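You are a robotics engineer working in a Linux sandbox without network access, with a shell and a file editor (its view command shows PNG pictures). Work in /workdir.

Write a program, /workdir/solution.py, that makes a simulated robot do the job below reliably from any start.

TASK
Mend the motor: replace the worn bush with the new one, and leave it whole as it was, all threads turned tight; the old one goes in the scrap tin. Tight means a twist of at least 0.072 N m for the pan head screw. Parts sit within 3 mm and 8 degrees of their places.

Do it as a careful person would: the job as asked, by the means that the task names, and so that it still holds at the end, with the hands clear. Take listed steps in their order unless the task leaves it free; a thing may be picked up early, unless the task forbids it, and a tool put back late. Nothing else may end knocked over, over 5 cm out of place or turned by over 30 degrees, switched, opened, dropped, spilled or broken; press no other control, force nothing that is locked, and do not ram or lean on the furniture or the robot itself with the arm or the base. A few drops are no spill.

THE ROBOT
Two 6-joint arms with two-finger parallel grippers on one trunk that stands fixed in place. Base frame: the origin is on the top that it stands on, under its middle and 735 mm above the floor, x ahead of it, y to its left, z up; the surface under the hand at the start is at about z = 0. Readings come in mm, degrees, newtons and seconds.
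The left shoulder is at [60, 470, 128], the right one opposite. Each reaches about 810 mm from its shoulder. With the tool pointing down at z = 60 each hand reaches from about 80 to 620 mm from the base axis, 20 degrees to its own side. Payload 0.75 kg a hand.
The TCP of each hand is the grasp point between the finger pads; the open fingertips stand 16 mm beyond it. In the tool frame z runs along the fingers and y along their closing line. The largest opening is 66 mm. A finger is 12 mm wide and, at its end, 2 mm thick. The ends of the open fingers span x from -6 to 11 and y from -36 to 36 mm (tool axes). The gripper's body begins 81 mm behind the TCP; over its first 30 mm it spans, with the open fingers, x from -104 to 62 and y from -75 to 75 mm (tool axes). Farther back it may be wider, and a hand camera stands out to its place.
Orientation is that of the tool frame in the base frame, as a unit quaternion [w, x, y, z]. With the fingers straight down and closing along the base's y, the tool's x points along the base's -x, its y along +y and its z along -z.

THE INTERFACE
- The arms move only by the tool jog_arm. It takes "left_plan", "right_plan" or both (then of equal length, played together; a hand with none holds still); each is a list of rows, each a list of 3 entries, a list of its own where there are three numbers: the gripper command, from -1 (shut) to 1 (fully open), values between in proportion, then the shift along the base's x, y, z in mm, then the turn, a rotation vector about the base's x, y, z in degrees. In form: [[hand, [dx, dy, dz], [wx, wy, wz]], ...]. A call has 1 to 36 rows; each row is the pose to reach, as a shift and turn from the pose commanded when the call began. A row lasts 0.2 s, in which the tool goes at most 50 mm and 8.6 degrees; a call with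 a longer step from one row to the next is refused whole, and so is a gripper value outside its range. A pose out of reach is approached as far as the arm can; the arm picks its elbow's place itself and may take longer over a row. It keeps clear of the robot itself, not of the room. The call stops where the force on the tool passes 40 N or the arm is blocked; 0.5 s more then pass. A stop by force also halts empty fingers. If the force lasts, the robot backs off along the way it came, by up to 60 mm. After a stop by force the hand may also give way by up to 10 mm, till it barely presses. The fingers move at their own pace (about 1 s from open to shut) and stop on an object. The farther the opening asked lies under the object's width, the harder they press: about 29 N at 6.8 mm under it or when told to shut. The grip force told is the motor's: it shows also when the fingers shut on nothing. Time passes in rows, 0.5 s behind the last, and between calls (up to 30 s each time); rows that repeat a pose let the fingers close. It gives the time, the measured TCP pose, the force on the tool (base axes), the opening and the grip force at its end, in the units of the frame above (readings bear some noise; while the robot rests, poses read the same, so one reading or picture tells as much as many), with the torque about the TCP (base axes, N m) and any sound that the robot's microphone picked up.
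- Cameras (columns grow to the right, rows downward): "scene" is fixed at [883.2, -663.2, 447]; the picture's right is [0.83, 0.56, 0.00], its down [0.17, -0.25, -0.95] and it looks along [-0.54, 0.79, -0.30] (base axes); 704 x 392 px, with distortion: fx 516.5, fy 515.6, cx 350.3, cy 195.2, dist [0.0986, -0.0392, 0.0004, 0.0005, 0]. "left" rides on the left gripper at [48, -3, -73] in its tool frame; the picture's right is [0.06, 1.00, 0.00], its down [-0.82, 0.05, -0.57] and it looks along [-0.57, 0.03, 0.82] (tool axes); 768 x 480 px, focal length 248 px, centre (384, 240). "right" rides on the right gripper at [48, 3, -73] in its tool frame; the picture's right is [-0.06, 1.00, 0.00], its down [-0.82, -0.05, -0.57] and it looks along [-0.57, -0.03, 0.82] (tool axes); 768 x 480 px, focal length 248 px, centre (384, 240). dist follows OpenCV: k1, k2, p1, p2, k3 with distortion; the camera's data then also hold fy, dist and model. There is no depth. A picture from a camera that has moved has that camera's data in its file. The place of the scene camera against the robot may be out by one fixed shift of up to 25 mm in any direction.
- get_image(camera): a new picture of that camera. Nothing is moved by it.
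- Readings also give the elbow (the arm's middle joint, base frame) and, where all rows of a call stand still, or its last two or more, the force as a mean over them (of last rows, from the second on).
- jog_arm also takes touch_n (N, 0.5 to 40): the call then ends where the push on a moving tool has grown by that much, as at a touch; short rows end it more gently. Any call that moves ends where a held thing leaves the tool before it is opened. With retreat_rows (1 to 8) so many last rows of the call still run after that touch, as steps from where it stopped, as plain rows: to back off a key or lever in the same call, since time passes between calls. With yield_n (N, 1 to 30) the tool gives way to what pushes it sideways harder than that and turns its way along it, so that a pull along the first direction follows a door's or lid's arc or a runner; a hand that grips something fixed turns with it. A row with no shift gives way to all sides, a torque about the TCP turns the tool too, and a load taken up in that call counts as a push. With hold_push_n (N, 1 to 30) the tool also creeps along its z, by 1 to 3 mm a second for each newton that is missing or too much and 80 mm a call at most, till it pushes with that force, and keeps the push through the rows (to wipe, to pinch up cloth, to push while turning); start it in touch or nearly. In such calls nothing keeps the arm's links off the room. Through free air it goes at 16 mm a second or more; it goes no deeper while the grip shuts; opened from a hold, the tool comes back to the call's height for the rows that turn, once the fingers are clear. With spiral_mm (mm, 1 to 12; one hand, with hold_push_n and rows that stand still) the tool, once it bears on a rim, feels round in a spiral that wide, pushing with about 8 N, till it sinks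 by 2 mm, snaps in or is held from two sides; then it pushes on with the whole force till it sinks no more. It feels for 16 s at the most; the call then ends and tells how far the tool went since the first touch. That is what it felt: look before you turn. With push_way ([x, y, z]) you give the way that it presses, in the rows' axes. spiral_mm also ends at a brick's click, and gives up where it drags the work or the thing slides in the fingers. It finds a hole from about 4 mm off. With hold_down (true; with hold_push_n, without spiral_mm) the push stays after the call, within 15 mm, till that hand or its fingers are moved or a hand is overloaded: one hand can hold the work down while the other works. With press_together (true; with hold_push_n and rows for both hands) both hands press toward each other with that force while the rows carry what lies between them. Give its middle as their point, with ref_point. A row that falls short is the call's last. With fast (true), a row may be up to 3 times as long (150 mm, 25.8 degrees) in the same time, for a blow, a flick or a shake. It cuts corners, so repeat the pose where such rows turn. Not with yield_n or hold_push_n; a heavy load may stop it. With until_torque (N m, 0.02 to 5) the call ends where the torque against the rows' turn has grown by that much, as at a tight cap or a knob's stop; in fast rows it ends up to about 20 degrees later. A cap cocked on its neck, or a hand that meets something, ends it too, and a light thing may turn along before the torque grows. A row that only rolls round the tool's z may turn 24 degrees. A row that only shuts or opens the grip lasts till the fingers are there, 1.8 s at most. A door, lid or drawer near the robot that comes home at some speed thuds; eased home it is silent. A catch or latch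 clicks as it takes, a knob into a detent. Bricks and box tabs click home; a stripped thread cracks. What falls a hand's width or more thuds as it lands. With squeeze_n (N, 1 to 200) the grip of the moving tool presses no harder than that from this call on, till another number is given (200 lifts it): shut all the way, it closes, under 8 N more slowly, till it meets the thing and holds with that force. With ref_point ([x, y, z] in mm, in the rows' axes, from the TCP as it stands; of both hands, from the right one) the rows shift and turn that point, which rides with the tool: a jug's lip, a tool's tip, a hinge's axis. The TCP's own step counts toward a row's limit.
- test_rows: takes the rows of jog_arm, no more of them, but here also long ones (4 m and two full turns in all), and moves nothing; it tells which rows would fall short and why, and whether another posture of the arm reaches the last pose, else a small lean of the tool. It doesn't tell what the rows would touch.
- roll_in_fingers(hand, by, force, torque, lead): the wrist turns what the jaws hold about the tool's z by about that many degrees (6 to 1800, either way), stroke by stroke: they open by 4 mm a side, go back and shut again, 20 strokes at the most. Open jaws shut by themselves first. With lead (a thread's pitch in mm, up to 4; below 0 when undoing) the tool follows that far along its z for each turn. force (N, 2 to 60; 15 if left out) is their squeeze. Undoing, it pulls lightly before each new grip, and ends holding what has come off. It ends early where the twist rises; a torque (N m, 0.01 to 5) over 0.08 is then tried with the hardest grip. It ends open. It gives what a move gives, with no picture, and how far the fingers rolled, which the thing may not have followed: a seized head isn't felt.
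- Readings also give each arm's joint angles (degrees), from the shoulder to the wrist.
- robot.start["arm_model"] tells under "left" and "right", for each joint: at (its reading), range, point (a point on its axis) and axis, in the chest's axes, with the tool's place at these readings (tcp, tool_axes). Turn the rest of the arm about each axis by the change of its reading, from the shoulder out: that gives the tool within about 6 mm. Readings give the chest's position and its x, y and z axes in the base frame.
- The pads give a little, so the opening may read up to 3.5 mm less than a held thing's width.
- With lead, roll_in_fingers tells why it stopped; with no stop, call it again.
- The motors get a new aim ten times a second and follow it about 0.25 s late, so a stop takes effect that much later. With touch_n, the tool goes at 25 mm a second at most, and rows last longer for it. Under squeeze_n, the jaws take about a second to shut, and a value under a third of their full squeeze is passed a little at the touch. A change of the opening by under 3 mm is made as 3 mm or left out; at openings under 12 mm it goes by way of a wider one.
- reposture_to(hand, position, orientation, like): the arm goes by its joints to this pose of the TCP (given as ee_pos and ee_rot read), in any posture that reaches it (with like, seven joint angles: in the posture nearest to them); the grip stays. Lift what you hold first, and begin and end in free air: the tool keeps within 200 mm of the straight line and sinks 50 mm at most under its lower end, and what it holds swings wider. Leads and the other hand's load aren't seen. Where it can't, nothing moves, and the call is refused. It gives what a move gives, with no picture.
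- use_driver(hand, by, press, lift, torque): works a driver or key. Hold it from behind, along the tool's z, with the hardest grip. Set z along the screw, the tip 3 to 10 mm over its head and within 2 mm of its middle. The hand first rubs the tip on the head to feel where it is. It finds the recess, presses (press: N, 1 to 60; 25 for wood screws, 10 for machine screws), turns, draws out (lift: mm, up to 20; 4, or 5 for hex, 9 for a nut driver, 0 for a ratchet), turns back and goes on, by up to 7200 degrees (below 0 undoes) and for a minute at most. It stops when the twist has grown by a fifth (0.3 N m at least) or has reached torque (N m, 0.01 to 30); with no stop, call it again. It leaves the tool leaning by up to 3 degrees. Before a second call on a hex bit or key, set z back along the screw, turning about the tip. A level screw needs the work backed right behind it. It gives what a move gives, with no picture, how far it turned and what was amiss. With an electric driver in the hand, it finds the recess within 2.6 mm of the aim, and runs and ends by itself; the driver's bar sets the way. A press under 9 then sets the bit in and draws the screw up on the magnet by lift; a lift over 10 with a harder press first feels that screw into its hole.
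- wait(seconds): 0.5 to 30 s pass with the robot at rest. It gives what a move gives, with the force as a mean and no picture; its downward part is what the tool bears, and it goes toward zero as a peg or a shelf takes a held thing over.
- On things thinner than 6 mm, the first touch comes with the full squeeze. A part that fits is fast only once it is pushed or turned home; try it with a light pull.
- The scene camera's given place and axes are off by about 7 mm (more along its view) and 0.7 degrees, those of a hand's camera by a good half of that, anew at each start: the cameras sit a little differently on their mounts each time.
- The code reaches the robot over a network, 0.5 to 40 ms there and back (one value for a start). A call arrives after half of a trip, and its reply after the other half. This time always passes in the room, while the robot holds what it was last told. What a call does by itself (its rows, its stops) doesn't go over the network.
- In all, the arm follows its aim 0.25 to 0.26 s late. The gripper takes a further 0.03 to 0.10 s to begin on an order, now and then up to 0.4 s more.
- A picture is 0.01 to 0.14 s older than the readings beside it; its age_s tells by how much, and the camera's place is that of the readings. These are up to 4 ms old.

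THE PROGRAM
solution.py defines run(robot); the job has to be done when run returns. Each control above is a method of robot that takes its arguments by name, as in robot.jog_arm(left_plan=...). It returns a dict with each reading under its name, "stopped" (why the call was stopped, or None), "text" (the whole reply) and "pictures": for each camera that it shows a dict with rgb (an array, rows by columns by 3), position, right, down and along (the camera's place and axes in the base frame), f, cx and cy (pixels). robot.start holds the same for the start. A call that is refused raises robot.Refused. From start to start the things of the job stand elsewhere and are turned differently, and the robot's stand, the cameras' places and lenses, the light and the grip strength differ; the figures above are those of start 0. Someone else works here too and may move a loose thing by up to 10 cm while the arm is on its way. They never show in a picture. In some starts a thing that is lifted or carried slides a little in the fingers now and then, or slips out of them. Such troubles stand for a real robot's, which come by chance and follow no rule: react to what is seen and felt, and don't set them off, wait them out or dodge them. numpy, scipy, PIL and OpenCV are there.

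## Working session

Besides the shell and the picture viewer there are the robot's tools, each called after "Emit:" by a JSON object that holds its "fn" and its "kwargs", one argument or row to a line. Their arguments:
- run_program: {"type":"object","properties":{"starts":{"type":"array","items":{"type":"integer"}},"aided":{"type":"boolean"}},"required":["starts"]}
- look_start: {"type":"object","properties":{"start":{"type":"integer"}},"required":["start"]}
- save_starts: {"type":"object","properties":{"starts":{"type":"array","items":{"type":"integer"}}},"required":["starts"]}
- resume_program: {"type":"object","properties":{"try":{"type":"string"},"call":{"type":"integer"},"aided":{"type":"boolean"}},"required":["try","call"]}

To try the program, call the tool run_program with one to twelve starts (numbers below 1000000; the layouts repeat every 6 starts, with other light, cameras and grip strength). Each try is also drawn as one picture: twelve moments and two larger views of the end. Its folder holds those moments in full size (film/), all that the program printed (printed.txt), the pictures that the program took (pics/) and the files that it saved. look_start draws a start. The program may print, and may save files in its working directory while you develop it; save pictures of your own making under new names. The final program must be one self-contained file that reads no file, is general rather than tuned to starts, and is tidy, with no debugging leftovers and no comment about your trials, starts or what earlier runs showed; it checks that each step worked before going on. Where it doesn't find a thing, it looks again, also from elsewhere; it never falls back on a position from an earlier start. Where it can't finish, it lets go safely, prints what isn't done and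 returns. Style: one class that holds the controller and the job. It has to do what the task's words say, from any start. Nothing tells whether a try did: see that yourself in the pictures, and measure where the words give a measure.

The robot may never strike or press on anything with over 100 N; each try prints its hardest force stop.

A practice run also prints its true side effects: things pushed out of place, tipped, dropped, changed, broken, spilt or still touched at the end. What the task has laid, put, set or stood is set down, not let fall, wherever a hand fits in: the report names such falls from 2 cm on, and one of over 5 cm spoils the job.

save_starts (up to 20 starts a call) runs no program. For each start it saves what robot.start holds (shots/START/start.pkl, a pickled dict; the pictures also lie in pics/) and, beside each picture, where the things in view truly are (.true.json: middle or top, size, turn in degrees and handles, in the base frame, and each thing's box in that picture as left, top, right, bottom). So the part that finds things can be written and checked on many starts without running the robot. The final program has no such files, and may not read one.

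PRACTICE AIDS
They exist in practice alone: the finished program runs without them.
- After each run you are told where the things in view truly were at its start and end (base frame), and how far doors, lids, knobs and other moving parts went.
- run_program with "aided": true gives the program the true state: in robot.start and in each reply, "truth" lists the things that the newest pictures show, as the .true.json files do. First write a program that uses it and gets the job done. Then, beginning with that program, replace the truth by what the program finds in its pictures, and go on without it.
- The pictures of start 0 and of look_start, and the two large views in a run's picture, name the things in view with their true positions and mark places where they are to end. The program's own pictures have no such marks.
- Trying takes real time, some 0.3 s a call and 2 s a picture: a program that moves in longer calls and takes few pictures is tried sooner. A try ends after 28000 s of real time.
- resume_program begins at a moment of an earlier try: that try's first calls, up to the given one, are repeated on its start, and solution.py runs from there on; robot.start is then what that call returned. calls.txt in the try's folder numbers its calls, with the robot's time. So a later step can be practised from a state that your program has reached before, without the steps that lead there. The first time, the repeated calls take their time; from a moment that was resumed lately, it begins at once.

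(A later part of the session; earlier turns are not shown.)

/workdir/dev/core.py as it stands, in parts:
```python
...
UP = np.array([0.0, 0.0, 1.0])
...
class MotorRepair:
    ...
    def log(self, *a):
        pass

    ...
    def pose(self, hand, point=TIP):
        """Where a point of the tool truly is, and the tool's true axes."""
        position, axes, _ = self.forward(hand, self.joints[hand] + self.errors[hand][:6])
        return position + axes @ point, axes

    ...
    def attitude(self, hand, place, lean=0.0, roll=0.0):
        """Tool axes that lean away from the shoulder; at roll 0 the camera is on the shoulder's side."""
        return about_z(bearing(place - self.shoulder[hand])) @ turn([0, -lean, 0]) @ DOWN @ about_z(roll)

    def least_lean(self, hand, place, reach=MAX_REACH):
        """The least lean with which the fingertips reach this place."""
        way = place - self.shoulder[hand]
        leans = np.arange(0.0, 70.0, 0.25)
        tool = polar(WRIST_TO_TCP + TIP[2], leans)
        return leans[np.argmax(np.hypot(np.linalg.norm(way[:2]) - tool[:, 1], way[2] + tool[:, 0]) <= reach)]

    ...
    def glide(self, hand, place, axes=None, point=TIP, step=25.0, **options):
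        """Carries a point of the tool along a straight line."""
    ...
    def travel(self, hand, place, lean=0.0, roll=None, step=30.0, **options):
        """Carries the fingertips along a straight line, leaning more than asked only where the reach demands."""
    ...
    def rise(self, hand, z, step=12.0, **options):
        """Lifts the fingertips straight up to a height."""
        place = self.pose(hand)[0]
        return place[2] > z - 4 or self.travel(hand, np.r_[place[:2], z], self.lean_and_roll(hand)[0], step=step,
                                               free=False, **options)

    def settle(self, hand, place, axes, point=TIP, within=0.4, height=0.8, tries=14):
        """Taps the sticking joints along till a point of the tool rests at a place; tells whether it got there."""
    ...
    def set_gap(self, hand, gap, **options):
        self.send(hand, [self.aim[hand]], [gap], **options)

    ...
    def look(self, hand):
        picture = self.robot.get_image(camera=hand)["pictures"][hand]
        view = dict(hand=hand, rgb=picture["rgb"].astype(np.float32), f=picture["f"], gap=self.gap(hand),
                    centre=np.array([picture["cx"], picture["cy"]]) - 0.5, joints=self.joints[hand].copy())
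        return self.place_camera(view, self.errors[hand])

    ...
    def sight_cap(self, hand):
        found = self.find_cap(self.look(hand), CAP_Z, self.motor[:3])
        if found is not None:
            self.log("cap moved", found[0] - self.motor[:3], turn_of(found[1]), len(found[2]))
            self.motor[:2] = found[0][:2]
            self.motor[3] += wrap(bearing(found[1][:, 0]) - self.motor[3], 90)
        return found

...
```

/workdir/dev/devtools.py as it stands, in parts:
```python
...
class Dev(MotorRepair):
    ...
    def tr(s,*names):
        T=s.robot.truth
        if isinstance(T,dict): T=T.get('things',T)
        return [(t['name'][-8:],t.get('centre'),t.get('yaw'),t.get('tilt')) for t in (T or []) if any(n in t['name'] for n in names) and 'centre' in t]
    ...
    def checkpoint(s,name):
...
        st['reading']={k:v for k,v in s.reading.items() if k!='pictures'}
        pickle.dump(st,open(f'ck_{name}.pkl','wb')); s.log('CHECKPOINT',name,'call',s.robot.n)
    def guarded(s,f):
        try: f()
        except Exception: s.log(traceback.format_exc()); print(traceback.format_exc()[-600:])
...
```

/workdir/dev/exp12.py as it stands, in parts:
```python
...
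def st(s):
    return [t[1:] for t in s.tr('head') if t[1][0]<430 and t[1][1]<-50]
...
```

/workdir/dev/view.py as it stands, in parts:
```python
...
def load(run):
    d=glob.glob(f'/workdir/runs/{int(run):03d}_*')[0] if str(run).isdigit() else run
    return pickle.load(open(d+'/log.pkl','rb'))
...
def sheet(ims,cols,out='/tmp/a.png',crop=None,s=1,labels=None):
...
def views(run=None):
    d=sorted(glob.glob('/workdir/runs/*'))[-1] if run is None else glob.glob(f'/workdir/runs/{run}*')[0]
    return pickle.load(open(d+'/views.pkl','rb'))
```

```bash
cd /workdir; cat dev/core.py
```

```text
import cv2
import numpy as np
from scipy.ndimage import map_coordinates
from scipy.optimize import least_squares
from scipy.spatial.transform import Rotation

HANDS = ("left", "right")
JOINTS = [0, 1, 3, 4, 5, 6]
UP = np.array([0.0, 0.0, 1.0])
DOWN = np.diag([-1.0, 1.0, -1.0])
FULL_GAP = 66.0
TIP = np.array([0.0, 0.0, 16.0])
WRIST_TO_TCP = 199.7
MAX_REACH = 596.0
CAMERA_AT = {"left": np.array([47.6, -2.8, -72.6]), "right": np.array([47.8, 2.8, -72.5])}
CAMERA_TURN = {"left": (-28.05, -26.47, 83.61), "right": (-26.9, -28.52, 90.19)}
TIP_CORNERS_X = (8.5, -1.9)
TAP_SCATTER = np.array([0.03, 0.05, 0.1, 0.09, 0.14, 0.1])

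BOARD_Z = 12.0
CAP_Z = 115.0
SCREW_ANGLES = (225, 315, 135, 45)
SCREW_CIRCLE = 36.0
PITCH = 0.8
THREAD_LENGTH = 5.0


def turn(vector):
    """Rotation matrix of a rotation vector in degrees."""
    return cv2.Rodrigues(np.radians(np.asarray(vector, float)))[0]


def turn_of(matrix):
    """Rotation vector in degrees of a rotation matrix."""
    return Rotation.from_matrix(matrix).as_rotvec(degrees=True)


def about_z(angle):
    return turn([0, 0, angle])


def unit(vector):
    vector = np.asarray(vector, float)
    return vector / np.linalg.norm(vector, axis=-1, keepdims=True)


def polar(radius, angle, z=0.0):
    angle = np.radians(angle)
    return np.stack(np.broadcast_arrays(radius * np.cos(angle), radius * np.sin(angle), z), -1).astype(float)


def bearing(vector):
    return float(np.degrees(np.arctan2(vector[1], vector[0])))


def wrap(angle, period=360.0):
    return (angle + period / 2) % period - period / 2


def sample(image, pixels):
    return map_coordinates(image, [pixels[..., 1], pixels[..., 0]], order=1, mode="nearest")


def project(view, points):
    local = (np.asarray(points, float) - view["at"]) @ view["axes"]
    return local[..., :2] / np.maximum(local[..., 2:], 1e-3) * view["f"] + view["centre"]


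def rays(view, pixels):
    flat = (np.asarray(pixels, float) - view["centre"]) / view["f"]
    return np.concatenate([flat, np.ones_like(flat[..., :1])], -1) @ view["axes"].T


def on_level(view, pixels, z):
    ray = rays(view, pixels)
    return view["at"] + ray * (z - view["at"][2]) / np.minimum(ray[..., 2:], -1e-6)


VENTS = np.concatenate([
    polar(radius, sector + (np.arange(count) - (count - 1) / 2) * pitch)
    for sector in (0, 90, 180, 270)
    for radius, pitch, count in ((24.5, 22.0, 3), (34.0, 15.4, 4), (43.5, 13.0, 5))])


FINGER = np.array([[x, side * y, TIP[2] - height] for height in np.arange(0, 60, 2.0) for side in (-1, 1)
                   for x in np.linspace(min(-6, -1.7 - 0.16 * height), 8.2 + 0.253 * height, 8)
                   for y in np.linspace(0.01, 2 + 0.255 * height, 4)])


class Unfinished(Exception):
    pass


class MotorRepair:
    def __init__(self, robot):
        self.robot = robot
        self.chain, self.shoulder = {}, {}
        chest = np.array(robot.start["chest position"], float)
        for hand in HANDS:
            model = robot.start["arm_model"][hand]
            left, _, right = np.linalg.svd(np.array(model["tool_axes"]).T)
            self.chain[hand] = dict(
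                zero=np.array(model["at"])[JOINTS], limits=np.array(model["range"])[JOINTS],
                points=np.array(model["point"])[JOINTS] + chest, axes=unit(np.array(model["axis"])[JOINTS]),
                tcp=np.array(model["tcp"]) + chest, tool=left @ right)
            self.shoulder[hand] = self.chain[hand]["points"][1]
        self.joints, self.reading = {}, None
        self.note(robot.start)
        self.aim = {hand: self.joints[hand] + self.band(hand, self.joints[hand]).mean(0) for hand in HANDS}
        self.band_shift = {hand: np.zeros((2, 6)) for hand in HANDS}
        self.grip = {hand: 1.0 for hand in HANDS}
        self.errors = {hand: np.zeros(12) for hand in HANDS}
        self.tip_pixels = {}
        self.sightings = {hand: [] for hand in HANDS}
        self.motor = None

    def log(self, *a):
        pass

    # ---------------------------------------------------------------- kinematics

    def forward(self, hand, joints):
        """TCP position, tool axes and Jacobian (mm and degrees per degree) at these joint angles."""
        chain = self.chain[hand]
        axes, shift, points, lines = np.eye(3), np.zeros(3), [], []
        for point, axis, angle in zip(chain["points"], chain["axes"], joints - chain["zero"]):
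            points.append(axes @ point + shift)
            lines.append(axes @ axis)
            axes = axes @ turn(axis * angle)
            shift = points[-1] - axes @ point
        position = axes @ chain["tcp"] + shift
        lines = np.array(lines)
        jacobian = np.vstack([np.radians(np.cross(lines, position - np.array(points))).T, lines.T])
        return position, axes @ chain["tool"], jacobian

    def inverse(self, hand, position, axes, joints):
        limits = self.chain[hand]["limits"] + [[4, -4]] * 6
        limits[2, 0] = 19.0
        weight = np.array([1, 1, 1, 3, 3, 3.0])
        for _ in range(60):
            now, now_axes, jacobian = self.forward(hand, joints)
            miss = np.r_[position - now, turn_of(axes @ now_axes.T)] * weight
            if np.linalg.norm(miss) < 0.01:
                break
            jacobian = jacobian * weight[:, None]
            step = np.linalg.solve(jacobian.T @ jacobian + 0.003 * np.eye(6), jacobian.T @ miss)
            joints = np.clip(joints + step * min(1, 10 / np.abs(step).max()), limits[:, 0], limits[:, 1])
        return joints, np.linalg.norm(miss)

    def note(self, reply):
        """Keeps a reply, and the joint angles that fit its coarse angles and its finer pose best."""
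        self.reading = reply
        for hand in HANDS:
            coarse = np.array(reply[hand + "_joint angles"], float)[JOINTS]
            position, axes, jacobian = self.forward(hand, coarse)
            read_axes = Rotation.from_quat(np.roll(reply[hand + "_ee_rot"], -1)).as_matrix()
            miss = np.r_[reply[hand + "_ee_pos"] - position, turn_of(read_axes @ axes.T)]
            weight = np.array([10, 10, 10, 15, 15, 15.0])
            self.joints[hand] = coarse + np.linalg.lstsq(
                np.vstack([jacobian * weight[:, None], 25 * np.eye(6)]), np.r_[miss * weight, np.zeros(6)], rcond=None)[0]
        return reply

    def pose(self, hand, point=TIP):
        """Where a point of the tool truly is, and the tool's true axes."""
        position, axes, _ = self.forward(hand, self.joints[hand] + self.errors[hand][:6])
        return position + axes @ point, axes

    def gap(self, hand):
        return self.reading[hand + "_finger_gap"]

    def attitude(self, hand, place, lean=0.0, roll=0.0):
        """Tool axes that lean away from the shoulder; at roll 0 the camera is on the shoulder's side."""
        return about_z(bearing(place - self.shoulder[hand])) @ turn([0, -lean, 0]) @ DOWN @ about_z(roll)

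    def least_lean(self, hand, place, reach=MAX_REACH):
        """The least lean with which the fingertips reach this place."""
        way = place - self.shoulder[hand]
        leans = np.arange(0.0, 70.0, 0.25)
        tool = polar(WRIST_TO_TCP + TIP[2], leans)
        return leans[np.argmax(np.hypot(np.linalg.norm(way[:2]) - tool[:, 1], way[2] + tool[:, 0]) <= reach)]

    # ---------------------------------------------------------------- motion

    def band(self, hand, joints):
        """How far each joint's aim leads it when it creeps down (row 0) or up (row 1) against friction."""
        position, axes, _ = self.forward(hand, joints)
        load = np.linalg.norm((position - WRIST_TO_TCP * axes[:, 2] - self.shoulder[hand])[:2]) - 400
        return np.array([[-0.25, -1.52 - 0.0058 * load, -1.05, -0.2, -0.3, -0.3],
                         [0.28, -0.32 - 0.0015 * load, 0.05, 0.2, 0.15, 0.35]])

    def send(self, hand, aims, gaps=None, **options):
        """Plays a list of joint aims, and of finger openings if given, as rows of jog_arm."""
        for first in range(0, len(aims), 36):
            start, start_axes, _ = self.forward(hand, self.aim[hand])
            rows = []
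            for index, aim in enumerate(aims[first:first + 36], first):
                position, axes, _ = self.forward(hand, aim)
                if gaps is not None:
                    self.grip[hand] = float(np.clip(2 * gaps[index] / FULL_GAP - 1, -1, 1))
                rows.append([self.grip[hand], (position - start).tolist(), turn_of(axes @ start_axes.T).tolist()])
            reply = self.note(self.robot.jog_arm(**{hand + "_plan": rows}, **options))
            self.aim[hand] = aim
            if reply["stopped"]:
                self.log("STOP", reply["stopped"])
                self.hold_here(hand)
                return False
        return True

    def hold_here(self, hand):
        """Gives the arm an absolute aim that holds it where it stands, after the robot moved the aim by itself."""
        self.band_shift[hand][:] = 0
        self.aim[hand] = self.joints[hand] + self.band(hand, self.joints[hand]).mean(0)
        self.fix_aim(hand)

    def fix_aim(self, hand):
        position, axes, _ = self.forward(hand, self.aim[hand])
        try:
            self.note(self.robot.reposture_to(hand=hand, position=position.tolist(),
                                              orientation=np.roll(Rotation.from_matrix(axes).as_quat(), 1).tolist()))
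        except self.robot.Refused as refusal:
            self.log("REFUSED", refusal)
            self.aim[hand] = self.joints[hand].copy()

    def learn_band(self, hand, before, heading):
        """Updates the friction band from how the joints followed a move through free air."""
        joints = self.joints[hand]
        lead = self.aim[hand] - joints - self.band(hand, joints)
        shift = self.band_shift[hand]
        for j in range(6):
            if heading[j]:
                side = int(heading[j] > 0)
                if (joints[j] - before[j]) * heading[j] > 0.5:
                    shift[:, j] += 0.4 * np.clip(lead[side, j] - shift[side, j], -1, 1)

    def follow(self, hand, poses, point=TIP, free=True, **options):
        """Carries a point of the tool through poses, with the aim leading each joint by its friction."""
        offsets = self.errors[hand][:6]
        before = joints = self.joints[hand]
        lead = self.aim[hand] - joints
        anchor, heading, aims = joints.copy(), np.zeros(6), []
        for index, (place, axes) in enumerate(poses, 1):
            joints, miss = self.inverse(hand, place - axes @ point, axes, joints + offsets)
            joints = joints - offsets
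            if miss > (2 if index == len(poses) else 25):
                raise Unfinished(f"a place is out of the {hand} arm's reach")
            moving = np.abs(joints - anchor) > 0.08
            heading[moving] = np.sign(joints - anchor)[moving]
            anchor[moving] = joints[moving]
            band = self.band(hand, joints) + self.band_shift[hand]
            lead = np.where(heading > 0, band[1], np.where(heading < 0, band[0], lead))
            aims.append(joints + lead)
        done = self.send(hand, aims, **options)
        if done and free:
            self.learn_band(hand, before, heading)
        return done

    def glide(self, hand, place, axes=None, point=TIP, step=25.0, **options):
        """Carries a point of the tool along a straight line."""
        origin, origin_axes = self.pose(hand, point)
        swing = np.zeros(3) if axes is None else turn_of(axes @ origin_axes.T)
        count = int(max(np.linalg.norm(place - origin) / step, np.linalg.norm(swing) / 6.0)) + 1
        shares = np.arange(1, count + 1) / count
        poses = [(origin + (place - origin) * share, turn(swing * share) @ origin_axes) for share in shares]
        return self.follow(hand, poses, point, **options)

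    def lean_and_roll(self, hand):
        place, axes = self.pose(hand)
        lean = np.degrees(np.arcsin(axes[:, 2] @ unit((place - self.shoulder[hand]) * [1, 1, 0])))
        roll = bearing(self.attitude(hand, place, lean).T @ axes[:, 0])
        return lean, self.joints[hand][5] + wrap(roll - self.joints[hand][5])

    def travel(self, hand, place, lean=0.0, roll=None, step=30.0, **options):
        """Carries the fingertips along a straight line, leaning more than asked only where the reach demands."""
        origin, origin_axes = self.pose(hand)
        first = np.array(self.lean_and_roll(hand))
        last = np.array([max(lean, self.least_lean(hand, place)), first[1] if roll is None else roll])
        rest = turn_of(origin_axes @ self.attitude(hand, origin, *first).T)
        swing = np.linalg.norm(last - first) + abs(bearing(place - self.shoulder[hand]) - bearing(origin - self.shoulder[hand]))
        count = int(max(np.linalg.norm(place - origin) / step, swing / 6.5)) + 1
        poses = []
        for share in np.arange(1, count + 1) / count:
            way, (lean, roll) = origin + (place - origin) * share, first + (last - first) * share
            poses.append((way, turn(rest * (1 - share)) @ self.attitude(hand, way, max(lean, self.least_lean(hand, way)), roll)))
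        return self.follow(hand, poses, **options)

    def rise(self, hand, z, step=12.0, **options):
        """Lifts the fingertips straight up to a height."""
        place = self.pose(hand)[0]
        return place[2] > z - 4 or self.travel(hand, np.r_[place[:2], z], self.lean_and_roll(hand)[0], step=step,
                                               free=False, **options)

    def settle(self, hand, place, axes, point=TIP, within=0.4, height=0.8, tries=14):
        """Taps the sticking joints along till a point of the tool rests at a place; tells whether it got there."""
        scale = np.array([1 / within, 1 / within, 1 / height, 0.5, 0.5, 0.5])
        for attempt in range(tries + 1):
            before = self.joints[hand]
            position, now_axes, jacobian = self.forward(hand, before + self.errors[hand][:6])
            arm = now_axes @ point
            miss = np.r_[place - position - arm, turn_of(axes @ now_axes.T)] * scale
            self.log("  settle", miss / scale)
            arrived = max(np.linalg.norm(miss[:2]), abs(miss[2]), np.linalg.norm(miss[3:])) < 1
            if arrived or attempt == tries:
                self.log("settled", attempt, miss / scale)
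                return arrived
            jacobian[:3] += np.radians(np.cross(jacobian[3:].T, arm)).T
            step = self.cheapest_step(jacobian * scale[:, None], miss)
            heading = np.sign(step)
            nominal = self.band(hand, before)
            band = nominal + self.band_shift[hand]
            middle = before + band.mean(0)
            tap = middle + heading * 0.6 * (band[1] - band[0]) + 1.4 * step
            if not self.send(hand, [tap, middle + step]):
                return False
            short = np.clip(step - (self.joints[hand] - before), -0.3, 0.3)
            for j in np.flatnonzero(heading):
                self.band_shift[hand][int(heading[j] > 0), j] += 0.6 * short[j]
            width = np.diff(self.band_shift[hand], axis=0)[0]
            kept = np.clip(width, *(np.diff(nominal, axis=0) * [[-0.4], [0.8]]))
            self.band_shift[hand] = self.band_shift[hand].mean(0) + kept * [[-0.5], [0.5]]

    @staticmethod
    def cheapest_step(jacobian, miss):
        """The joint step that makes up a miss while moving as few joints as it can."""
        best = (np.inf, None)
        lever = np.linalg.norm(jacobian, axis=0)
        for choice in range(1, 64):
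            used = [j for j in range(6) if choice >> j & 1]
            step = np.zeros(6)
            part = jacobian[:, used]
            step[used] = np.linalg.solve(part.T @ part + 0.5 * np.eye(len(used)), part.T @ miss)
            doubt = lever * (TAP_SCATTER + 0.15 * np.abs(step)) * (step != 0)
            cost = np.sum((jacobian @ step - miss) ** 2) + 0.5 * step @ step + 0.5 * doubt @ doubt
            best = min(best, (cost, step), key=lambda entry: entry[0])
        return best[1]

    def set_gap(self, hand, gap, **options):
        self.send(hand, [self.aim[hand]], [gap], **options)

    # ---------------------------------------------------------------- cameras

    def place_camera(self, view, errors):
        position, axes, _ = self.forward(view["hand"], view["joints"] + errors[:6])
        mount = turn(errors[9:12]) @ turn(CAMERA_TURN[view["hand"]])
        return dict(view, at=position + axes @ (CAMERA_AT[view["hand"]] + errors[6:9]), axes=axes @ mount,
                    tcp=position, tool=axes)

    def look(self, hand):
        picture = self.robot.get_image(camera=hand)["pictures"][hand]
        view = dict(hand=hand, rgb=picture["rgb"].astype(np.float32), f=picture["f"], gap=self.gap(hand),
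                    centre=np.array([picture["cx"], picture["cy"]]) - 0.5, joints=self.joints[hand].copy())
        return self.place_camera(view, self.errors[hand])

    def tip_corners(self, gap):
        return np.array([[x, side * gap / 2, TIP[2]] for side in (-1, 1) for x in TIP_CORNERS_X])

    def find_fingertips(self, view):
        """The two corners of each open fingertip in the picture, or None against an unquiet background."""
        grey = view["rgb"].mean(2)
        tone = np.log(cv2.GaussianBlur(grey, (0, 0), 1) + 10)
        guess = project(view, view["tcp"] + self.tip_corners(view["gap"]) @ view["tool"].T)
        flanks = {"right": (((-28, 10), (-7, 21)), ((30, 6.5), (10, 25))),
                  "left": (((-30, 6.5), (-10, 25)), ((28, 10), (7, 21)))}[view["hand"]]
        shifts = np.stack(np.meshgrid(np.arange(-30, 31), np.arange(-30, 31)), -1).reshape(-1, 1, 1, 2)
        across, corners = np.arange(-5, 5.01, 0.25), []
        for (upper, lower), (back, inner), side in zip(guess.reshape(2, 2, 2), unit(flanks), (-1, 1)):
            ends = np.array([[upper + 6 * back, upper + 45 * back],
                             [upper + 0.15 * (lower - upper), upper + 0.85 * (lower - upper)],
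                             [lower + 3 * inner, lower + 22 * inner]])
            points = ends[:, :1] + (ends[:, 1:] - ends[:, :1]) * np.linspace(0, 1, 16)[:, None]
            normals = unit(ends[:, 1:] - ends[:, :1])[..., ::-1] * [-1, 1]
            normals *= np.sign(np.sum(normals * (ends[:, :1] - (upper + lower) / 2 - [15 * side, 5]), -1))[..., None]
            contrast = sample(tone, shifts + points + 2.5 * normals) - sample(tone, shifts + points - 2.5 * normals)
            points = points + shifts[np.clip(contrast, -1, 0.7).mean((1, 2)).argmax(), 0]
            lines = []
            for line, normal in zip(points, normals):
                slope = np.gradient(sample(grey, line[:, None] + normal * across[:, None]), axis=1)
                slope = cv2.GaussianBlur(slope, (9, 1), 2)
                weight = np.clip(slope - 0.5 * slope.max(1, keepdims=True), 0, None) + 1e-9
                edge = line + normal * (weight @ across / weight.sum(1))[:, None]
                fit = cv2.fitLine(edge.astype(np.float32), cv2.DIST_HUBER, 0, 0.01, 0.01).ravel()
                if np.std(edge @ [-fit[1], fit[0]]) > 0.35:
                    return None
                lines.append([-fit[1], fit[0], fit[1] * fit[2] - fit[0] * fit[3]])
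            for first, second in zip(lines, lines[1:]):
                corner = np.cross(first, second)
                corners.append(corner[:2] / corner[2])
        return np.array(corners)

    def calibrate(self, hand):
        """Fits the arm's joint offsets, its camera's mount and the motor's place to the fingertips and sightings."""
        spread = np.array([1, 1, 1, 3, 3, 6, 3, 3, 3, 0.4, 0.4, 0.4])
        sightings = self.sightings[hand]
        motor = np.zeros(4) if self.motor is None else self.motor

        def misfit(values):
            errors, place = values[:12], motor + values[12:]
            view, corners = self.tip_pixels[hand]
            view = self.place_camera(view, errors)
            tips = project(view, view["tcp"] + self.tip_corners(view["gap"]) @ view["tool"].T)
            parts = [errors / spread, values[12:] / ([20, 20, 1e-3, 1e-3 + 10] if hand == "right" else 1e-3),
                     (tips - corners).ravel() / 0.15]
            for view, points, pixels in sightings:
                world = points @ about_z(place[3]).T + place[:3]
                parts.append((project(self.place_camera(view, errors), world) - pixels).ravel() / np.sqrt(len(points) * 0.03))
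            return np.concatenate(parts)

        fit = least_squares(misfit, np.r_[self.errors[hand], np.zeros(4)], loss="soft_l1", f_scale=2.0, x_scale="jac")
        self.errors[hand] = fit.x[:12]
        if self.motor is not None:
            self.motor = motor + fit.x[12:]
        self.log("calib", hand, fit.x[:12], self.motor, fit.fun[16:24], np.std(fit.fun[24:]) if sightings else "")

    def find_vents(self, view):
        grey = cv2.GaussianBlur(view["rgb"].min(2), (0, 0), 0.5)
        ground = cv2.morphologyEx(grey, cv2.MORPH_CLOSE, cv2.getStructuringElement(cv2.MORPH_ELLIPSE, (31, 31)))
        dark = (grey < 0.66 * ground) & (ground > 0.55 * np.percentile(grey, 99.5))
        _, _, boxes, centres = cv2.connectedComponentsWithStats(dark.astype(np.uint8), connectivity=4)
        area = boxes[:, 4]
        return centres[(area > 6) & (area < 700) & (area > 0.4 * boxes[:, 2] * boxes[:, 3])]

    def find_cap(self, view, z, near=None):
        """Finds the cap by its vents. Gives its top's middle, its axes, the vents matched and their pixels."""
        pixels = self.find_vents(view)
        seen = on_level(view, pixels, z)[:, :2]
        keep = np.linalg.norm(seen - (view["at"] if near is None else near)[:2], axis=1) < (450 if near is None else 70)
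        pixels, seen = pixels[keep], seen[keep]
        if len(seen) < 12:
            return None
        crowd = (np.linalg.norm(seen[:, None] - seen, axis=2) < 30).sum(1)
        middle = seen[crowd.argmax()]
        best = (0, None, None)
        for scale in (0.94, 1.0, 1.06):
            for yaw in np.arange(-45, 45, 2.0):
                votes = (seen[:, None] - scale * (VENTS @ about_z(yaw).T)[:, :2] - middle).reshape(-1, 2)
                tally = np.histogram2d(*votes.T, bins=140, range=[[-70, 70]] * 2)[0]
                tally = cv2.GaussianBlur(tally, (0, 0), 1.1)
                if tally.max() > best[0]:
                    best = (tally.max(), middle + np.array(np.unravel_index(tally.argmax(), tally.shape)) - 69.5, yaw, scale)
        _, centre, yaw, scale = best
        centre = view["at"] + (np.r_[centre, z] - view["at"]) / scale
        values = np.r_[centre, 0, 0, 0]

        def vents(values):
            return project(view, values[:3] + VENTS @ (turn(values[3:]) @ about_z(yaw)).T)

        for gate in (5, 3.5, 2, 1.5):
            apart = np.linalg.norm(vents(values)[:, None] - pixels, axis=2)
            found = apart.min(1) < gate
            if found.sum() < 12:
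                return None
            matched = pixels[apart.argmin(1)[found]]
            values = least_squares(lambda v: np.r_[(vents(v)[found] - matched).ravel(), v[3:5] * 0.05], values,
                                   loss="soft_l1", f_scale=0.4).x
        return values[:3], turn(values[3:]) @ about_z(yaw), VENTS[found], matched

    # ---------------------------------------------------------------- screws

    def screw_place(self, angle):
        return self.motor[:3] + polar(SCREW_CIRCLE, angle + self.motor[3])

    def clearance(self, place, axes, gap):
        """How far the fingers stay from the cap's boss and the shaft with their tips at this place."""
        points = (FINGER + np.sign(FINGER) * [0, gap / 2, 0] - TIP) @ axes.T + place - self.motor[:3]
        radius = np.linalg.norm(points[:, :2], axis=1)
        return min(np.hypot(np.maximum(radius - wide, 0), np.maximum(points[:, 2] - high, 0)).min()
                   for wide, high in ((16.5, 18.0), (4.0, 47.0)))

    def free_rolls(self, hand, place, lean):
        """The ends of the widest roll of the wrist that keeps the fingers clear over a screw."""
        rolls = np.arange(-170, 171, 2.5) + self.errors[hand][5]
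        best, first = (0, 0), None
        for roll in rolls:
            if self.clearance(place, self.attitude(hand, place, lean, roll), 15) < (3.0 if lean < 8 else 1.0):
                first = None
                continue
            first = roll if first is None else first
            best = max(best, (first, roll), key=lambda ends: ends[1] - ends[0])
        return np.clip(best, np.mean(best) - 80, np.mean(best) + 80)

    def rolled(self, aim, start, end):
        count = int(abs(end - start) / 23) + 1
        return [np.r_[aim[:5], angle] for angle in np.linspace(start, end, count + 1)[1:]]

    def height_tap(self, hand, rise):
        """The shoulder's aim for one row that moves the tool up by about this much."""
        joints = self.joints[hand]
        step = rise / self.forward(hand, joints)[2][2, 1]
        band = self.band(hand, joints)[:, 1] + self.band_shift[hand][:, 1]
        return joints[1] + band.mean() + np.sign(step) * 0.6 * (band[1] - band[0]) + 1.4 * step

    def sight_cap(self, hand):
        found = self.find_cap(self.look(hand), CAP_Z, self.motor[:3])
        if found is not None:
            self.log("cap moved", found[0] - self.motor[:3], turn_of(found[1]), len(found[2]))
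            self.motor[:2] = found[0][:2]
            self.motor[3] += wrap(bearing(found[1][:, 0]) - self.motor[3], 90)
        return found

    def straddle_screw(self, hand, angle, risen):
        """Brings the open fingers down round a screw's head. Gives the joints there and the ends of a stroke."""
        place = self.screw_place(angle)
        lean = self.least_lean(hand, place + UP, 574.0)
        if lean > 8:
            lean = self.least_lean(hand, place + UP, 593.0)
        ends = self.free_rolls(hand, place + UP, lean)
        middle = ends.mean()
        self.set_gap(hand, 19)
        if np.linalg.norm((self.pose(hand)[0] - place)[:2]) > 12:
            self.rise(hand, CAP_Z + 60)
            high = place + 60 * UP
            self.travel(hand, high, lean, middle)
            self.sight_cap(hand)
            place = self.screw_place(angle)
        near = place + (risen + 9) * UP
        axes = self.attitude(hand, near, max(lean, self.least_lean(hand, near)), middle)
        self.glide(hand, near, axes, step=12)
        self.settle(hand, near, axes, within=1.2, height=3.0)
        axes = self.attitude(hand, place, lean, middle)
        low = place + (1.5 + risen / 2) * UP
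        self.glide(hand, low, axes, step=3, free=False)
        offsets = self.errors[hand][:6]
        joints = self.inverse(hand, low - axes @ TIP, axes, self.joints[hand] + offsets)[0] - offsets
        self.log("screw", angle, place, lean, ends, self.pose(hand)[0] - place)
        return joints, joints[5] + ends - middle, lean

    def turn_screw(self, hand, angle, way, total, risen, hard=0):
        """Turns a screw in (way 1) or out (-1) by strokes of the wrist; the first strokes take the hard grip."""
        done, strokes = 0.0, 0
        for _ in range(10):
            joints, ends, lean = self.straddle_screw(hand, angle, np.clip(risen - way * done / 360 * PITCH, 0, THREAD_LENGTH))
            start, end = ends[::way]
            rest = joints + (self.band(hand, joints) + self.band_shift[hand]).mean(0)
            if lean > 8:
                rest[1:3] += 0.5
            floor = CAP_Z + 7 * np.sin(np.radians(lean))
            held, misses, at = False, 0, self.aim[hand][5]
            while done < total and misses < 2:
                top = CAP_Z + 2.5 + 0.8 * np.clip(risen - way * done / 360 * PITCH, 0, THREAD_LENGTH)
                z = self.pose(hand)[0][2]
                aims = [np.r_[rest[:5], at]]
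                if held:
                    aims += self.rolled(rest, at, end) + [np.r_[rest[:5], end]]
                    done, strokes, at = done + abs(end - at), strokes + 1, end
                gaps = [(self.grip[hand] + 1) * FULL_GAP / 2] * len(aims)
                aims += [aims[-1]] + self.rolled(rest, at, start)
                at, closing, tap = start, np.r_[rest[:5], start], np.r_[rest[:5], start]
                mode = " "
                if z > floor + 0.8 * (top - floor) or (way > 0 and lean <= 8 and z < floor + 0.4):
                    tap[1] = self.height_tap(hand, floor + 0.45 * (top - floor) - z)
                    mode = "T"
                aims += [tap] + [closing] * (1 if mode == " " else 2)
                gaps += [15] * (len(aims) - len(gaps)) + [0 if strokes < hard else 5.5]
                if not self.send(hand, aims + [closing], gaps):
                    break
                held = 7.3 < self.gap(hand) < 10.5 and self.reading[hand + "_gripper_force"] > 8.5
                misses = 0 if held else misses + 1
                self.log("" if not held or strokes % 5 == 0 else "  ", f"{strokes} {done:.0f} top {top - CAP_Z:.1f} {mode}", self.pose(hand)[0] - self.screw_place(angle), self.gap(hand), self.reading[hand + "_gripper_force"])
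            self.set_gap(hand, 15)
            self.send(hand, self.rolled(self.aim[hand], self.aim[hand][5], joints[5]))
            if done >= total:
                return
            self.set_gap(hand, 19)
            self.rise(hand, CAP_Z + 24)
            self.sight_cap(hand)
        raise Unfinished("a screw's head could not be gripped")
```

```bash
cd /workdir; cat dev/devtools.py; cat mk.sh; cat L; cat dev/view.py; cat dev/exp5.py; cat dev/exp11.py; cat dev/exp12.py
```

```text
import pickle, time, traceback, glob
np.set_printoptions(precision=2, suppress=True, linewidth=220)
class Counted:
    def __init__(s, r): s.r=r; s.n=0; s.start=r.start; s.Refused=r.Refused; s.truth=None; s.f=None
    def __getattr__(s, k):
        f=getattr(s.r,k)
        def g(**kw):
            o=f(**kw); s.n+=1
            if o.get('truth'): s.truth=o['truth']
            return o
        return g
class Dev(MotorRepair):
    def __init__(s, robot, resume=None):
        s.lf=open('log.txt','w'); s.views=[]; s.rec=[]; s.t0=time.time(); s.verbose=False
        r=Counted(robot)
        if resume:
            st=pickle.load(open(resume,'rb')); r.n=st.pop('n'); s.__dict__.update(st); s.robot=r
        else: super().__init__(r)
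    def log(s,*a):
        if not s.verbose and isinstance(a[0],str) and a[0].startswith('  '): return
        print(f'[{s.robot.n} {s.reading["t"]:.0f}s]',*[round(float(x),2) if isinstance(x,(float,np.floating)) else x for x in a],file=s.lf,flush=True)
    def send(s,hand,aims,gaps=None,**o):
        q0=s.joints[hand].copy(); a0=s.aim[hand].copy(); ok=super().send(hand,aims,gaps,**o); r=s.reading
        s.rec.append(dict(hand=hand,q0=q0,a0=a0,aims=np.array(aims),q=s.joints[hand].copy(),F=r[hand+'_ft_force'],M=r[hand+'_moment'],t=r['t'],ok=ok,n=s.robot.n,gap=s.gap(hand))); return ok
    def look(s,hand):
        v=super().look(hand); v['id']=len(s.views)
        s.views.append(dict(v,rgb=v['rgb'].astype(np.uint8),n=s.robot.n,truth=s.robot.truth,motor=None if s.motor is None else s.motor.copy(),errors=s.errors[hand].copy())); s.log('view',v['id'],hand,'tip',v['tcp']+v['tool']@TIP,'gap',v['gap']); return v
    def tr(s,*names):
        T=s.robot.truth
        if isinstance(T,dict): T=T.get('things',T)
        return [(t['name'][-8:],t.get('centre'),t.get('yaw'),t.get('tilt')) for t in (T or []) if any(n in t['name'] for n in names) and 'centre' in t]
    def st(s,h,tag=''):
        o=s.reading; p,R=s.pose(h)
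        s.log(tag,'tip',p,'z',R[:,2],'q',s.joints[h],'F',o[h+'_ft_force'],'M',o[h+'_moment'],'gap',o[h+'_finger_gap'],o[h+'_gripper_force'],o['stopped'] or '')
    def extra(s):
        return ' | '.join(l for l in s.reading['text'].split('\n') if not l.startswith(('left_','right_','t:','chest')))
    def checkpoint(s,name):
        st={k:v for k,v in s.__dict__.items() if k not in('robot','lf','views','t0','verbose','rec')}; st['n']=s.robot.n
        st['reading']={k:v for k,v in s.reading.items() if k!='pictures'}
        pickle.dump(st,open(f'ck_{name}.pkl','wb')); s.log('CHECKPOINT',name,'call',s.robot.n)
    def guarded(s,f):
        try: f()
        except Exception: s.log(traceback.format_exc()); print(traceback.format_exc()[-600:])
        s.log('real',time.time()-s.t0); pickle.dump(s.views,open('views.pkl','wb')); pickle.dump((s.rec,s.chain),open('rec.pkl','wb'))
#!/bin/bash
cd /workdir; cat dev/core.py dev/devtools.py dev/$1.py > solution.py; python3 -m py_compile solution.py
#!/bin/bash
cat $(ls -d /workdir/runs/* | tail -1)/log.txt | grep -v "] view" | cut -c1-${1:-330}
import pickle,sys,numpy as np,cv2,glob
def load(run):
    d=glob.glob(f'/workdir/runs/{int(run):03d}_*')[0] if str(run).isdigit() else run
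    return pickle.load(open(d+'/log.pkl','rb'))
def pics(run,name=None): return [e for e in load(run) if e['tag']=='pic' and (name is None or e['name']==name)]
def sheet(ims,cols,out='/tmp/a.png',crop=None,s=1,labels=None):
    L=[]
    for i,im in enumerate(ims):
        if crop: im=im[crop[1]:crop[3],crop[0]:crop[2]]
        if s!=1: im=cv2.resize(im,None,fx=s,fy=s,interpolation=cv2.INTER_CUBIC if s>1 else cv2.INTER_AREA)
        im=np.ascontiguousarray(im)
        cv2.putText(im,str(labels[i] if labels else i),(4,14),0,0.45,(0,255,0),1)
        L.append(im)
    h=max(i.shape[0] for i in L); w=max(i.shape[1] for i in L)
    W=np.zeros((h*((len(L)+cols-1)//cols),w*min(cols,len(L)),3),np.uint8)
    for i,im in enumerate(L): W[(i//cols)*h:(i//cols)*h+im.shape[0],(i%cols)*w:(i%cols)*w+im.shape[1]]=im
    cv2.imwrite(out,W[:,:,::-1])
def views(run=None):
    d=sorted(glob.glob('/workdir/runs/*'))[-1] if run is None else glob.glob(f'/workdir/runs/{run}*')[0]
    return pickle.load(open(d+'/views.pkl','rb'))

def run(robot):
    s=Dev(robot); s.guarded(lambda: go(s))
def go(s):
    h='right'; s.log('wall',time.time()%10000)
    s.glide('left',np.array([380,300,230.]),DOWN)
    p=np.array([420,-250,170.]); s.glide(h,p+[-40,0,60],s.attitude(h,p)); s.fix_aim(h); s.glide(h,p-[40,0,80],s.attitude(h,p))
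    v=s.look(h); c=s.find_fingertips(v); s.tip_pixels[h]=(v,c); s.calibrate(h)
    s.glide(h,p+[-40,100,40],s.attitude(h,p))
    v=s.look(h); r=s.find_cap(v,CAP_Z); s.log(r[0],turn_of(r[1]),len(r[2]))
    s.motor=np.r_[r[0][:2],CAP_Z,turn_of(r[1])[2]]
    for dp,lean,roll in (([0,0,70],14,0),([0,0,70],12,75),([-15,-15,65],8,150),([0,0,70],14,75),([0,0,70],14,-60),([10,10,90],24,0)):
        p=s.motor[:3]+dp; s.glide(h,p,s.attitude(h,p,lean,roll))
        v=s.look(h); r=s.find_cap(v,CAP_Z,s.motor[:3]); s.log(r[0],turn_of(r[1]),len(r[2]))
        s.sightings[h].append((v,r[2],r[3])); s.calibrate(h)
    s.checkpoint('cal')
    s.log('wall',time.time()%10000)

def run(robot):
    s=Dev(robot,'/workdir/runs/021_start0/ck_u45.pkl'); s.guarded(lambda: go(s))
def go(s):
    h='right'
    for ang in (135,315):
        s.turn_screw(h,ang,-1,2600,0,2); s.rise(h,175); s.look(h); s.log(s.tr('head','customer')); s.checkpoint(f'u{ang}')
    s.verbose=True
    s.turn_screw(h,225,1,1200,5,0); s.rise(h,135); s.look(h); s.log(s.tr('head','customer')); s.checkpoint('t1')

def run(robot):
    s=Dev(robot,'/workdir/runs/023_start0/ck_tight.pkl'); s.guarded(lambda: go(s))
def st(s):
    return [t[1:] for t in s.tr('head') if t[1][0]<430 and t[1][1]<-50]
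def go(s):
    h='right'; ang=225
    s.set_gap(h,19); s.rise(h,130)
    q,ends,lean=s.straddle_screw(h,ang,0); a,b=q[5]-15,q[5]+15
    rest=q+(s.band(h,q)+s.band_shift[h]).mean(0)
    s.set_gap(h,15); s.send(h,[np.r_[rest[:5],s.aim[h][5]]]+s.rolled(rest,s.aim[h][5],a))
    for g,T in [(15,.02),(15,.04),(15,.06),(15,.08),(0,.06),(0,.08),(0,.1),(0,.12),(0,.15),(0,.2),(0,.25),(0,.3),(0,.1),(0,.15)]:
        e=np.r_[rest[:5],a]
        for k in range(3):
            z=s.pose(h)[0][2]
            if not 115.3<z<116.2:
                t=e.copy(); t[1]=s.height_tap(h,115.7-z); s.send(h,[t,e])
        s.set_gap(h,g); z=s.pose(h)[0][2]; gap=s.gap(h)
        ok=s.send(h,[np.r_[rest[:5],x] for x in np.linspace(a,b,7)[1:]],until_torque=T)
        s.log(g,T,ok,'turned',s.joints[h][5]-a,'z',z-115,gap)
        s.set_gap(h,15); s.send(h,[np.r_[rest[:5],s.aim[h][5]]]+s.rolled(rest,s.aim[h][5],a))
    s.look(h); s.log(st(s))
```

View /workdir/start0/pics/000_scene.png

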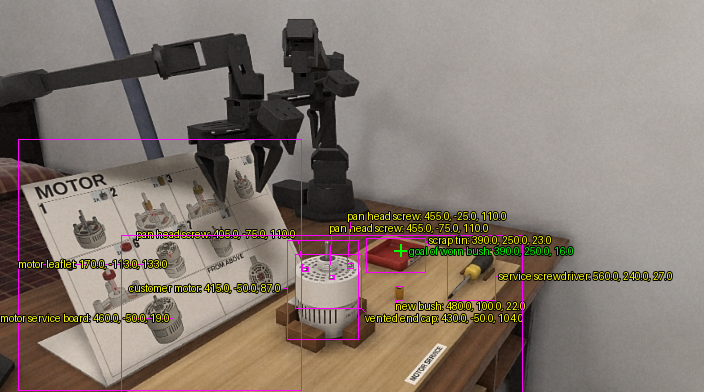

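```bash
cd /workdir; ls runs/022_start0 runs/022_start0/pics | head -40; ls shots/0; python3 - <<'E'
import json,glob
for f in glob.glob('shots/0/**/*.true.json',recursive=True)+glob.glob('pics/*0_scene*.true.json')[:1]:
    print(f); 
    t=json.load(open(f))
    T=t['things'] if isinstance(t,dict) else t
    for x in T: print({k:v for k,v in x.items() if k not in('box',)})
    break
E
```

```text
runs/022_start0:
calls.txt
ck_t1.pkl
ck_u135.pkl
ck_u315.pkl
film
film.png
log.txt
pics
printed.txt
rec.pkl
solution.py
views.pkl

runs/022_start0/pics:
261_right.json
261_right.png
264_right.json
264_right.png
281_right.json
281_right.png
308_right.json
308_right.png
311_right.json
311_right.png
338_right.json
338_right.png
341_right.json
341_right.png
359_right.json
359_right.png
371_right.json
371_right.png
pics
start.pkl
shots/0/pics/000_scene.true.json
{'name': 'new bush', 'centre': [480.0, 100.0, 22.0], 'size': [16.0, 15.0, 20.0], 'yaw': 90.0, 'tilt': 0, 'foot_top_z': [12.0, 32.0]}
{'name': 'vented end cap', 'centre': [430.0, -50.0, 104.0], 'size': [104.0, 104.0, 59.0], 'yaw': 90.0, 'tilt': 0, 'foot_top_z': [74.0, 133.0]}
{'name': 'pan head screw', 'centre': [405.0, -75.0, 110.0], 'size': [9.0, 9.0, 18.0], 'yaw': 90.0, 'tilt': 0, 'foot_top_z': [101.0, 119.0]}
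{'name': 'pan head screw', 'centre': [455.0, -75.0, 110.0], 'size': [9.0, 9.0, 18.0], 'yaw': 90.0, 'tilt': 0, 'foot_top_z': [101.0, 119.0]}
{'name': 'pan head screw', 'centre': [455.0, -25.0, 110.0], 'size': [9.0, 9.0, 18.0], 'yaw': 90.0, 'tilt': 0, 'foot_top_z': [101.0, 119.0]}
{'name': 'scrap tin', 'top': [390.0, 250.0, 16.0], 'size': [96.0, 76.0], 'yaw': 90.0}
{'name': 'motor leaflet', 'centre': [170.0, -113.0, 133.0], 'size': [420.0, 193.0, 265.0], 'yaw': 88.0, 'tilt': 0, 'foot_top_z': [0.0, 265.0]}
{'name': 'customer motor', 'centre': [415.0, -50.0, 87.0], 'size': [96.0, 126.0, 150.0], 'yaw': 90.0, 'tilt': 0, 'foot_top_z': [12.0, 162.0]}
{'name': 'motor service board', 'centre': [460.0, -50.0, 19.0], 'size': [840.0, 320.0, 38.0], 'yaw': 90.0, 'tilt': 0, 'foot_top_z': [0.0, 38.0]}
{'name': 'scrap tin', 'centre': [390.0, 250.0, 23.0], 'size': [110.0, 90.0, 22.0], 'yaw': 90.0, 'tilt': 0, 'foot_top_z': [12.0, 34.0]}
{'name': 'service screwdriver', 'centre': [560.0, 240.0, 27.0], 'size': [204.0, 34.0, 31.0], 'yaw': -90.0, 'tilt': 0, 'foot_top_z': [12.0, 43.0], 'handles': [[560.0, 296.0, 27.0]]}
```

```bash
cd /workdir; cat > dev/exp13.py <<'E'

def run(robot):
    s=Dev(robot,'/workdir/runs/022_start0/ck_u315.pkl'); s.guarded(lambda: go(s))
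def go(s):
    h='right'
    s.set_gap(h,50)
    c=s.motor[:3]
    lean=s.least_lean(h,c+100*UP,585); s.log('lean',lean)
    s.travel(h,c+62*UP,lean,0); s.sight_cap(h); c=s.motor[:3].copy()
    ax=s.attitude(h,c,lean,0)
    s.glide(h,c+15*UP,ax,step=12); s.settle(h,c+15*UP,ax,within=1.0,height=3)
    s.glide(h,c+4*UP,ax,step=4,free=False); s.st(h,'down'); s.look(h)
    s.set_gap(h,0); s.st(h,'grip'); s.look(h)
    p=s.pose(h)[0]
    for z in (12,30,60,98):
        s.glide(h,np.r_[c[:2],p[2]+z],ax,step=6,free=False); s.st(h,f'up{z}'); s.look(h); s.log(s.tr('head','customer','cap','sling','retain'))
    s.checkpoint('capup')
    park=np.array([450,-270,0.])
    s.travel(h,park+[0,0,p[2]+98],lean,0,step=20); s.st(h,'over')
    z=p[2]-74+12
    s.travel(h,park+[0,0,z+12],lean,0,step=15); s.st(h,'near')
    s.travel(h,park+[0,0,z-2],lean,0,step=3,free=False); s.st(h,'set')
    s.set_gap(h,50); s.rise(h,130); s.look(h); s.log(s.tr('head','customer','cap'))
    s.set_gap(h,66)
    s.rise(h,190)
    s.travel(h,c+[-15,-15,70],14,0); s.look(h); s.log(s.robot.truth)
    s.checkpoint('capoff')
    s.travel(h,c+[-55,-60,30],0,0); s.look(h)
    s.travel(h,c+[-45,-50,10],30,0); s.look(h)
E
./mk.sh exp13
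```

```text
(no output)
```

Emit:
{"fn": "resume_program", "kwargs": {
  "try": "022_start0",
  "call": 289,
  "aided": true
}}

```text
start 0: the program ran to its end; ended at 721 s after 34 calls; force stops 2, the hardest at 44 N; side effects: mo motor was pushed out of place; picture: runs/025_start0/film.png
truly, at the start (base frame, mm): new bush middle [480.0, 100.0, 22.0], turned 90.0 degrees; vented end cap middle [430.0, -50.0, 104.0], turned 90.0 degrees; pan head screw middle [405.0, -75.0, 110.0], turned 90.0 degrees; pan head screw middle [455.0, -75.0, 110.0], turned 90.0 degrees; pan head screw middle [455.0, -25.0, 110.0], turned 90.0 degrees; scrap tin top [390.0, 250.0, 16.0], turned 90.0 degrees; motor leaflet middle [170.0, -113.0, 133.0], turned 88.0 degrees; customer motor middle [415.0, -50.0, 87.0], turned 90.0 degrees; motor service board middle [460.0, -50.0, 19.0], turned 90.0 degrees; scrap tin middle [390.0, 250.0, 23.0], turned 90.0 degrees; service screwdriver middle [560.0, 240.0, 27.0], turned -90.0 degrees
truly, at the end (base frame, mm): new bush middle [480.0, 100.0, 22.0], turned 90.0 degrees; vented end cap middle [449.0, -190.0, 110.0], turned 67.0 degrees; bush retainer middle [450.0, -186.0, 102.0], turned 67.0 degrees; pan head screw middle [434.0, -163.0, 132.0], turned -179.0 degrees; pan head screw middle [416.0, -206.0, 113.0], turned -90.0 degrees; pan head screw middle [464.0, -224.0, 109.0], turned -76.0 degrees; pan head screw middle [482.0, -180.0, 128.0], turned 58.0 degrees; scrap tin top [390.0, 250.0, 16.0], turned 90.0 degrees; customer motor middle [437.0, -177.0, 96.0], turned 67.0 degrees; motor service board middle [460.0, -50.0, 19.0], turned 90.0 degrees; motor leaflet middle [170.0, -113.0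, 133.0], turned 88.0 degrees; scrap tin middle [390.0, 250.0, 23.0], turned 90.0 degrees; service screwdriver middle [560.0, 240.0, 27.0], turned -90.0 degrees; swing gear board middle [428.0, -107.0, -261.0], turned 90.0 degrees
```

```bash
cd /workdir; ./L 420 | head -30; python3 - <<'E'
import sys; sys.path.insert(0,'dev')
from view import *
V=views(); sheet([v['rgb'] for v in V[:8]],2,s=0.75)
E
```

```text
[290 685s] lean 15.0
[292 688s] cap moved [ 0.92 -2.39  0.1 ] [0.2  0.04 0.01] 43
[295 691s] settled 2 [ 0.26  0.49  0.58 -0.06  0.16  0.09]
[296 692s] down tip [426.97 -48.84 117.49] z [ 0.17  0.19 -0.97] q [48.98 31.49 63.53 -1.31 70.73 -6.99] F [-0.4, -0.2, 2.8] M [-0.01, 0.05, -0.06] gap 50.0 0.1 
[298 694s] grip tip [427.81 -47.75 117.46] z [ 0.17  0.2  -0.97] q [48.91 31.42 63.73 -1.1  70.12 -7.21] F [1.5, 0.0, 4.9] M [0.17, 0.07, 0.02] gap 29.2 29.2 
[300 695s] up12 tip [424.41 -49.77 123.57] z [ 0.16  0.18 -0.97] q [49.1  31.11 62.95 -1.26 72.04 -7.17] F [-0.2, -0.1, -10.0] M [0.16, -0.03, 0.07] gap 29.0 28.8 
[301 695s] [(' slinger', [429.0, -52.0, 115.0], 78.0, 1), (' end cap', [428.0, -53.0, 110.0], 89.0, 0), ('retainer', [429.0, -52.0, 96.0], 90.0, 1), ('ad screw', [403.0, -26.0, 116.0], -145.0, 0), ('ad screw', [403.0, -77.0, 116.0], -20.0, 0), ('ad screw', [454.0, -78.0, 116.0], -68.0, 0), ('ad screw', [454.0, -27.0, 116.0], 79.0, 1), ('er motor', [414.0, -51.0, 87.0], 90.0, 1)]
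[302 696s] up30 tip [422.41 -52.28 136.48] z [ 0.15  0.17 -0.97] q [49.1  31.09 60.33 -1.3  75.73 -6.91] F [-3.8, -3.6, -15.1] M [-0.04, -0.04, -0.02] gap 28.9 28.6 
[303 696s] [(' slinger', [427.0, -54.0, 128.0], 77.0, 3), (' end cap', [426.0, -55.0, 122.0], 89.0, 2), ('retainer', [428.0, -54.0, 109.0], 89.0, 3), ('ad screw', [402.0, -28.0, 129.0], -146.0, 2), ('ad screw', [401.0, -79.0, 128.0], -20.0, 2), ('ad screw', [452.0, -80.0, 129.0], -67.0, 2), ('ad screw', [453.0, -29.0, 130.0], 78.0, 3), ('er motor', [413.0, -53.0, 100.0], 89.0, 3)]
[304 698s] up60 tip [423.72 -51.21 156.06] z [ 0.13  0.16 -0.98] q [48.96 32.69 53.71 -1.01 81.91 -7.02] F [-5.8, -6.6, -13.4] M [-0.03, 0.01, -0.05] gap 28.9 29.3 
[305 698s] [(' slinger', [429.0, -54.0, 147.0], 76.0, 3), (' end cap', [428.0, -54.0, 142.0], 88.0, 2), ('retainer', [429.0, -53.0, 128.0], 88.0, 3), ('ad screw', [403.0, -27.0, 148.0], -153.0, 2), ('ad screw', [402.0, -78.0, 147.0], -20.0, 2), ('ad screw', [453.0, -80.0, 149.0], -66.0, 2), ('ad screw', [455.0, -29.0, 150.0], 78.0, 3), ('er motor', [415.0, -52.0, 119.0], 88.0, 3)]
[306 701s] up98 tip [426.03 -50.61 193.64] z [ 0.14  0.15 -0.98] q [48.93 34.87 42.68 -1.3  90.78 -7.11] F [-5.8, -6.5, -15.4] M [-0.02, 0.07, -0.01] gap 28.9 29.3 
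[307 701s] [(' slinger', [431.0, -53.0, 184.0], 76.0, 3), (' end cap', [430.0, -54.0, 179.0], 88.0, 2), ('retainer', [432.0, -52.0, 165.0], 88.0, 3), ('ad screw', [406.0, -27.0, 185.0], -153.0, 2), ('ad screw', [404.0, -78.0, 184.0], -20.0, 2), ('ad screw', [455.0, -80.0, 186.0], -66.0, 2), ('ad screw', [457.0, -28.0, 187.0], 78.0, 3), ('er motor', [417.0, -52.0, 157.0], 88.0, 3)]
[307 701s] CHECKPOINT capup call 307
[308 702s] STOP stopped in row 4 (right hand): the arm was blocked; the commanded pose is now the measured one
[309 703s] over tip [429.61 -83.84 147.37] z [ 0.09  0.09 -0.99] q [46.31 32.11 55.76 -1.3  85.35 -7.4 ] F [2.8, 3.2, 2.3] M [-0.2, -0.01, 0.03] gap 28.8 28.8 
[310 706s] STOP stopped in row 14 (right hand): the force on the tool passed its limit at 44 N (the readings are from after the stop); the commanded pose is now the measured one
[311 707s] near tip [ 448.39 -219.69  124.73] z [ 0.31  0.24 -0.92] q [ 31.66   6.91 101.52   2.08  48.71  -6.3 ] F [-1.4, 1.0, 2.3] M [-0.02, 0.07, 0.01] gap 32.2 29.0 
[312 712s] STOP stopped in row 22 (right hand): the force on the tool passed its limit at 40 N (the readings are from after the stop); the commanded pose is now the measured one
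[313 713s] set tip [ 451.25 -216.41  128.73] z [ 0.34  0.27 -0.9 ] q [ 31.7    6.07 102.64   2.61  45.84  -6.69] F [-0.7, 1.0, 3.9] M [0.04, 0.2, 0.11] gap 28.8 28.6 
[315 714s] [(' end cap', [452.0, -198.0, 109.0], 65.0, 28), ('ad screw', [418.0, -214.0, 111.0], -91.0, 28), ('ad screw', [465.0, -233.0, 105.0], -76.0, 28), ('ad screw', [484.0, -191.0, 128.0], 56.0, 28), ('er motor', [439.0, -185.0, 97.0], 65.0, 28)]
[319 718s] [{'name': 'new bush', 'centre': [480.0, 100.0, 22.0], 'size': [16.0, 15.0, 20.0], 'yaw': 90.0, 'tilt': 0, 'foot_top_z': [12.0, 32.0]}, {'name': 'vented end cap', 'centre': [449.0, -190.0, 110.0], 'size': [104.0, 104.0, 59.0], 'yaw': 67.0, 'tilt': 23, 'foot_top_z': [59.0, 161.0]}, {'name': 'bush retainer', 'centre': [450.0, -186.0, 102.0], 'size': [29.0, 28.0, 30.0], 'yaw': 67.0, 'tilt': 23, 'foot_top_z': [
[319 718s] CHECKPOINT capoff call 319
[323 721s] real 66.47
```

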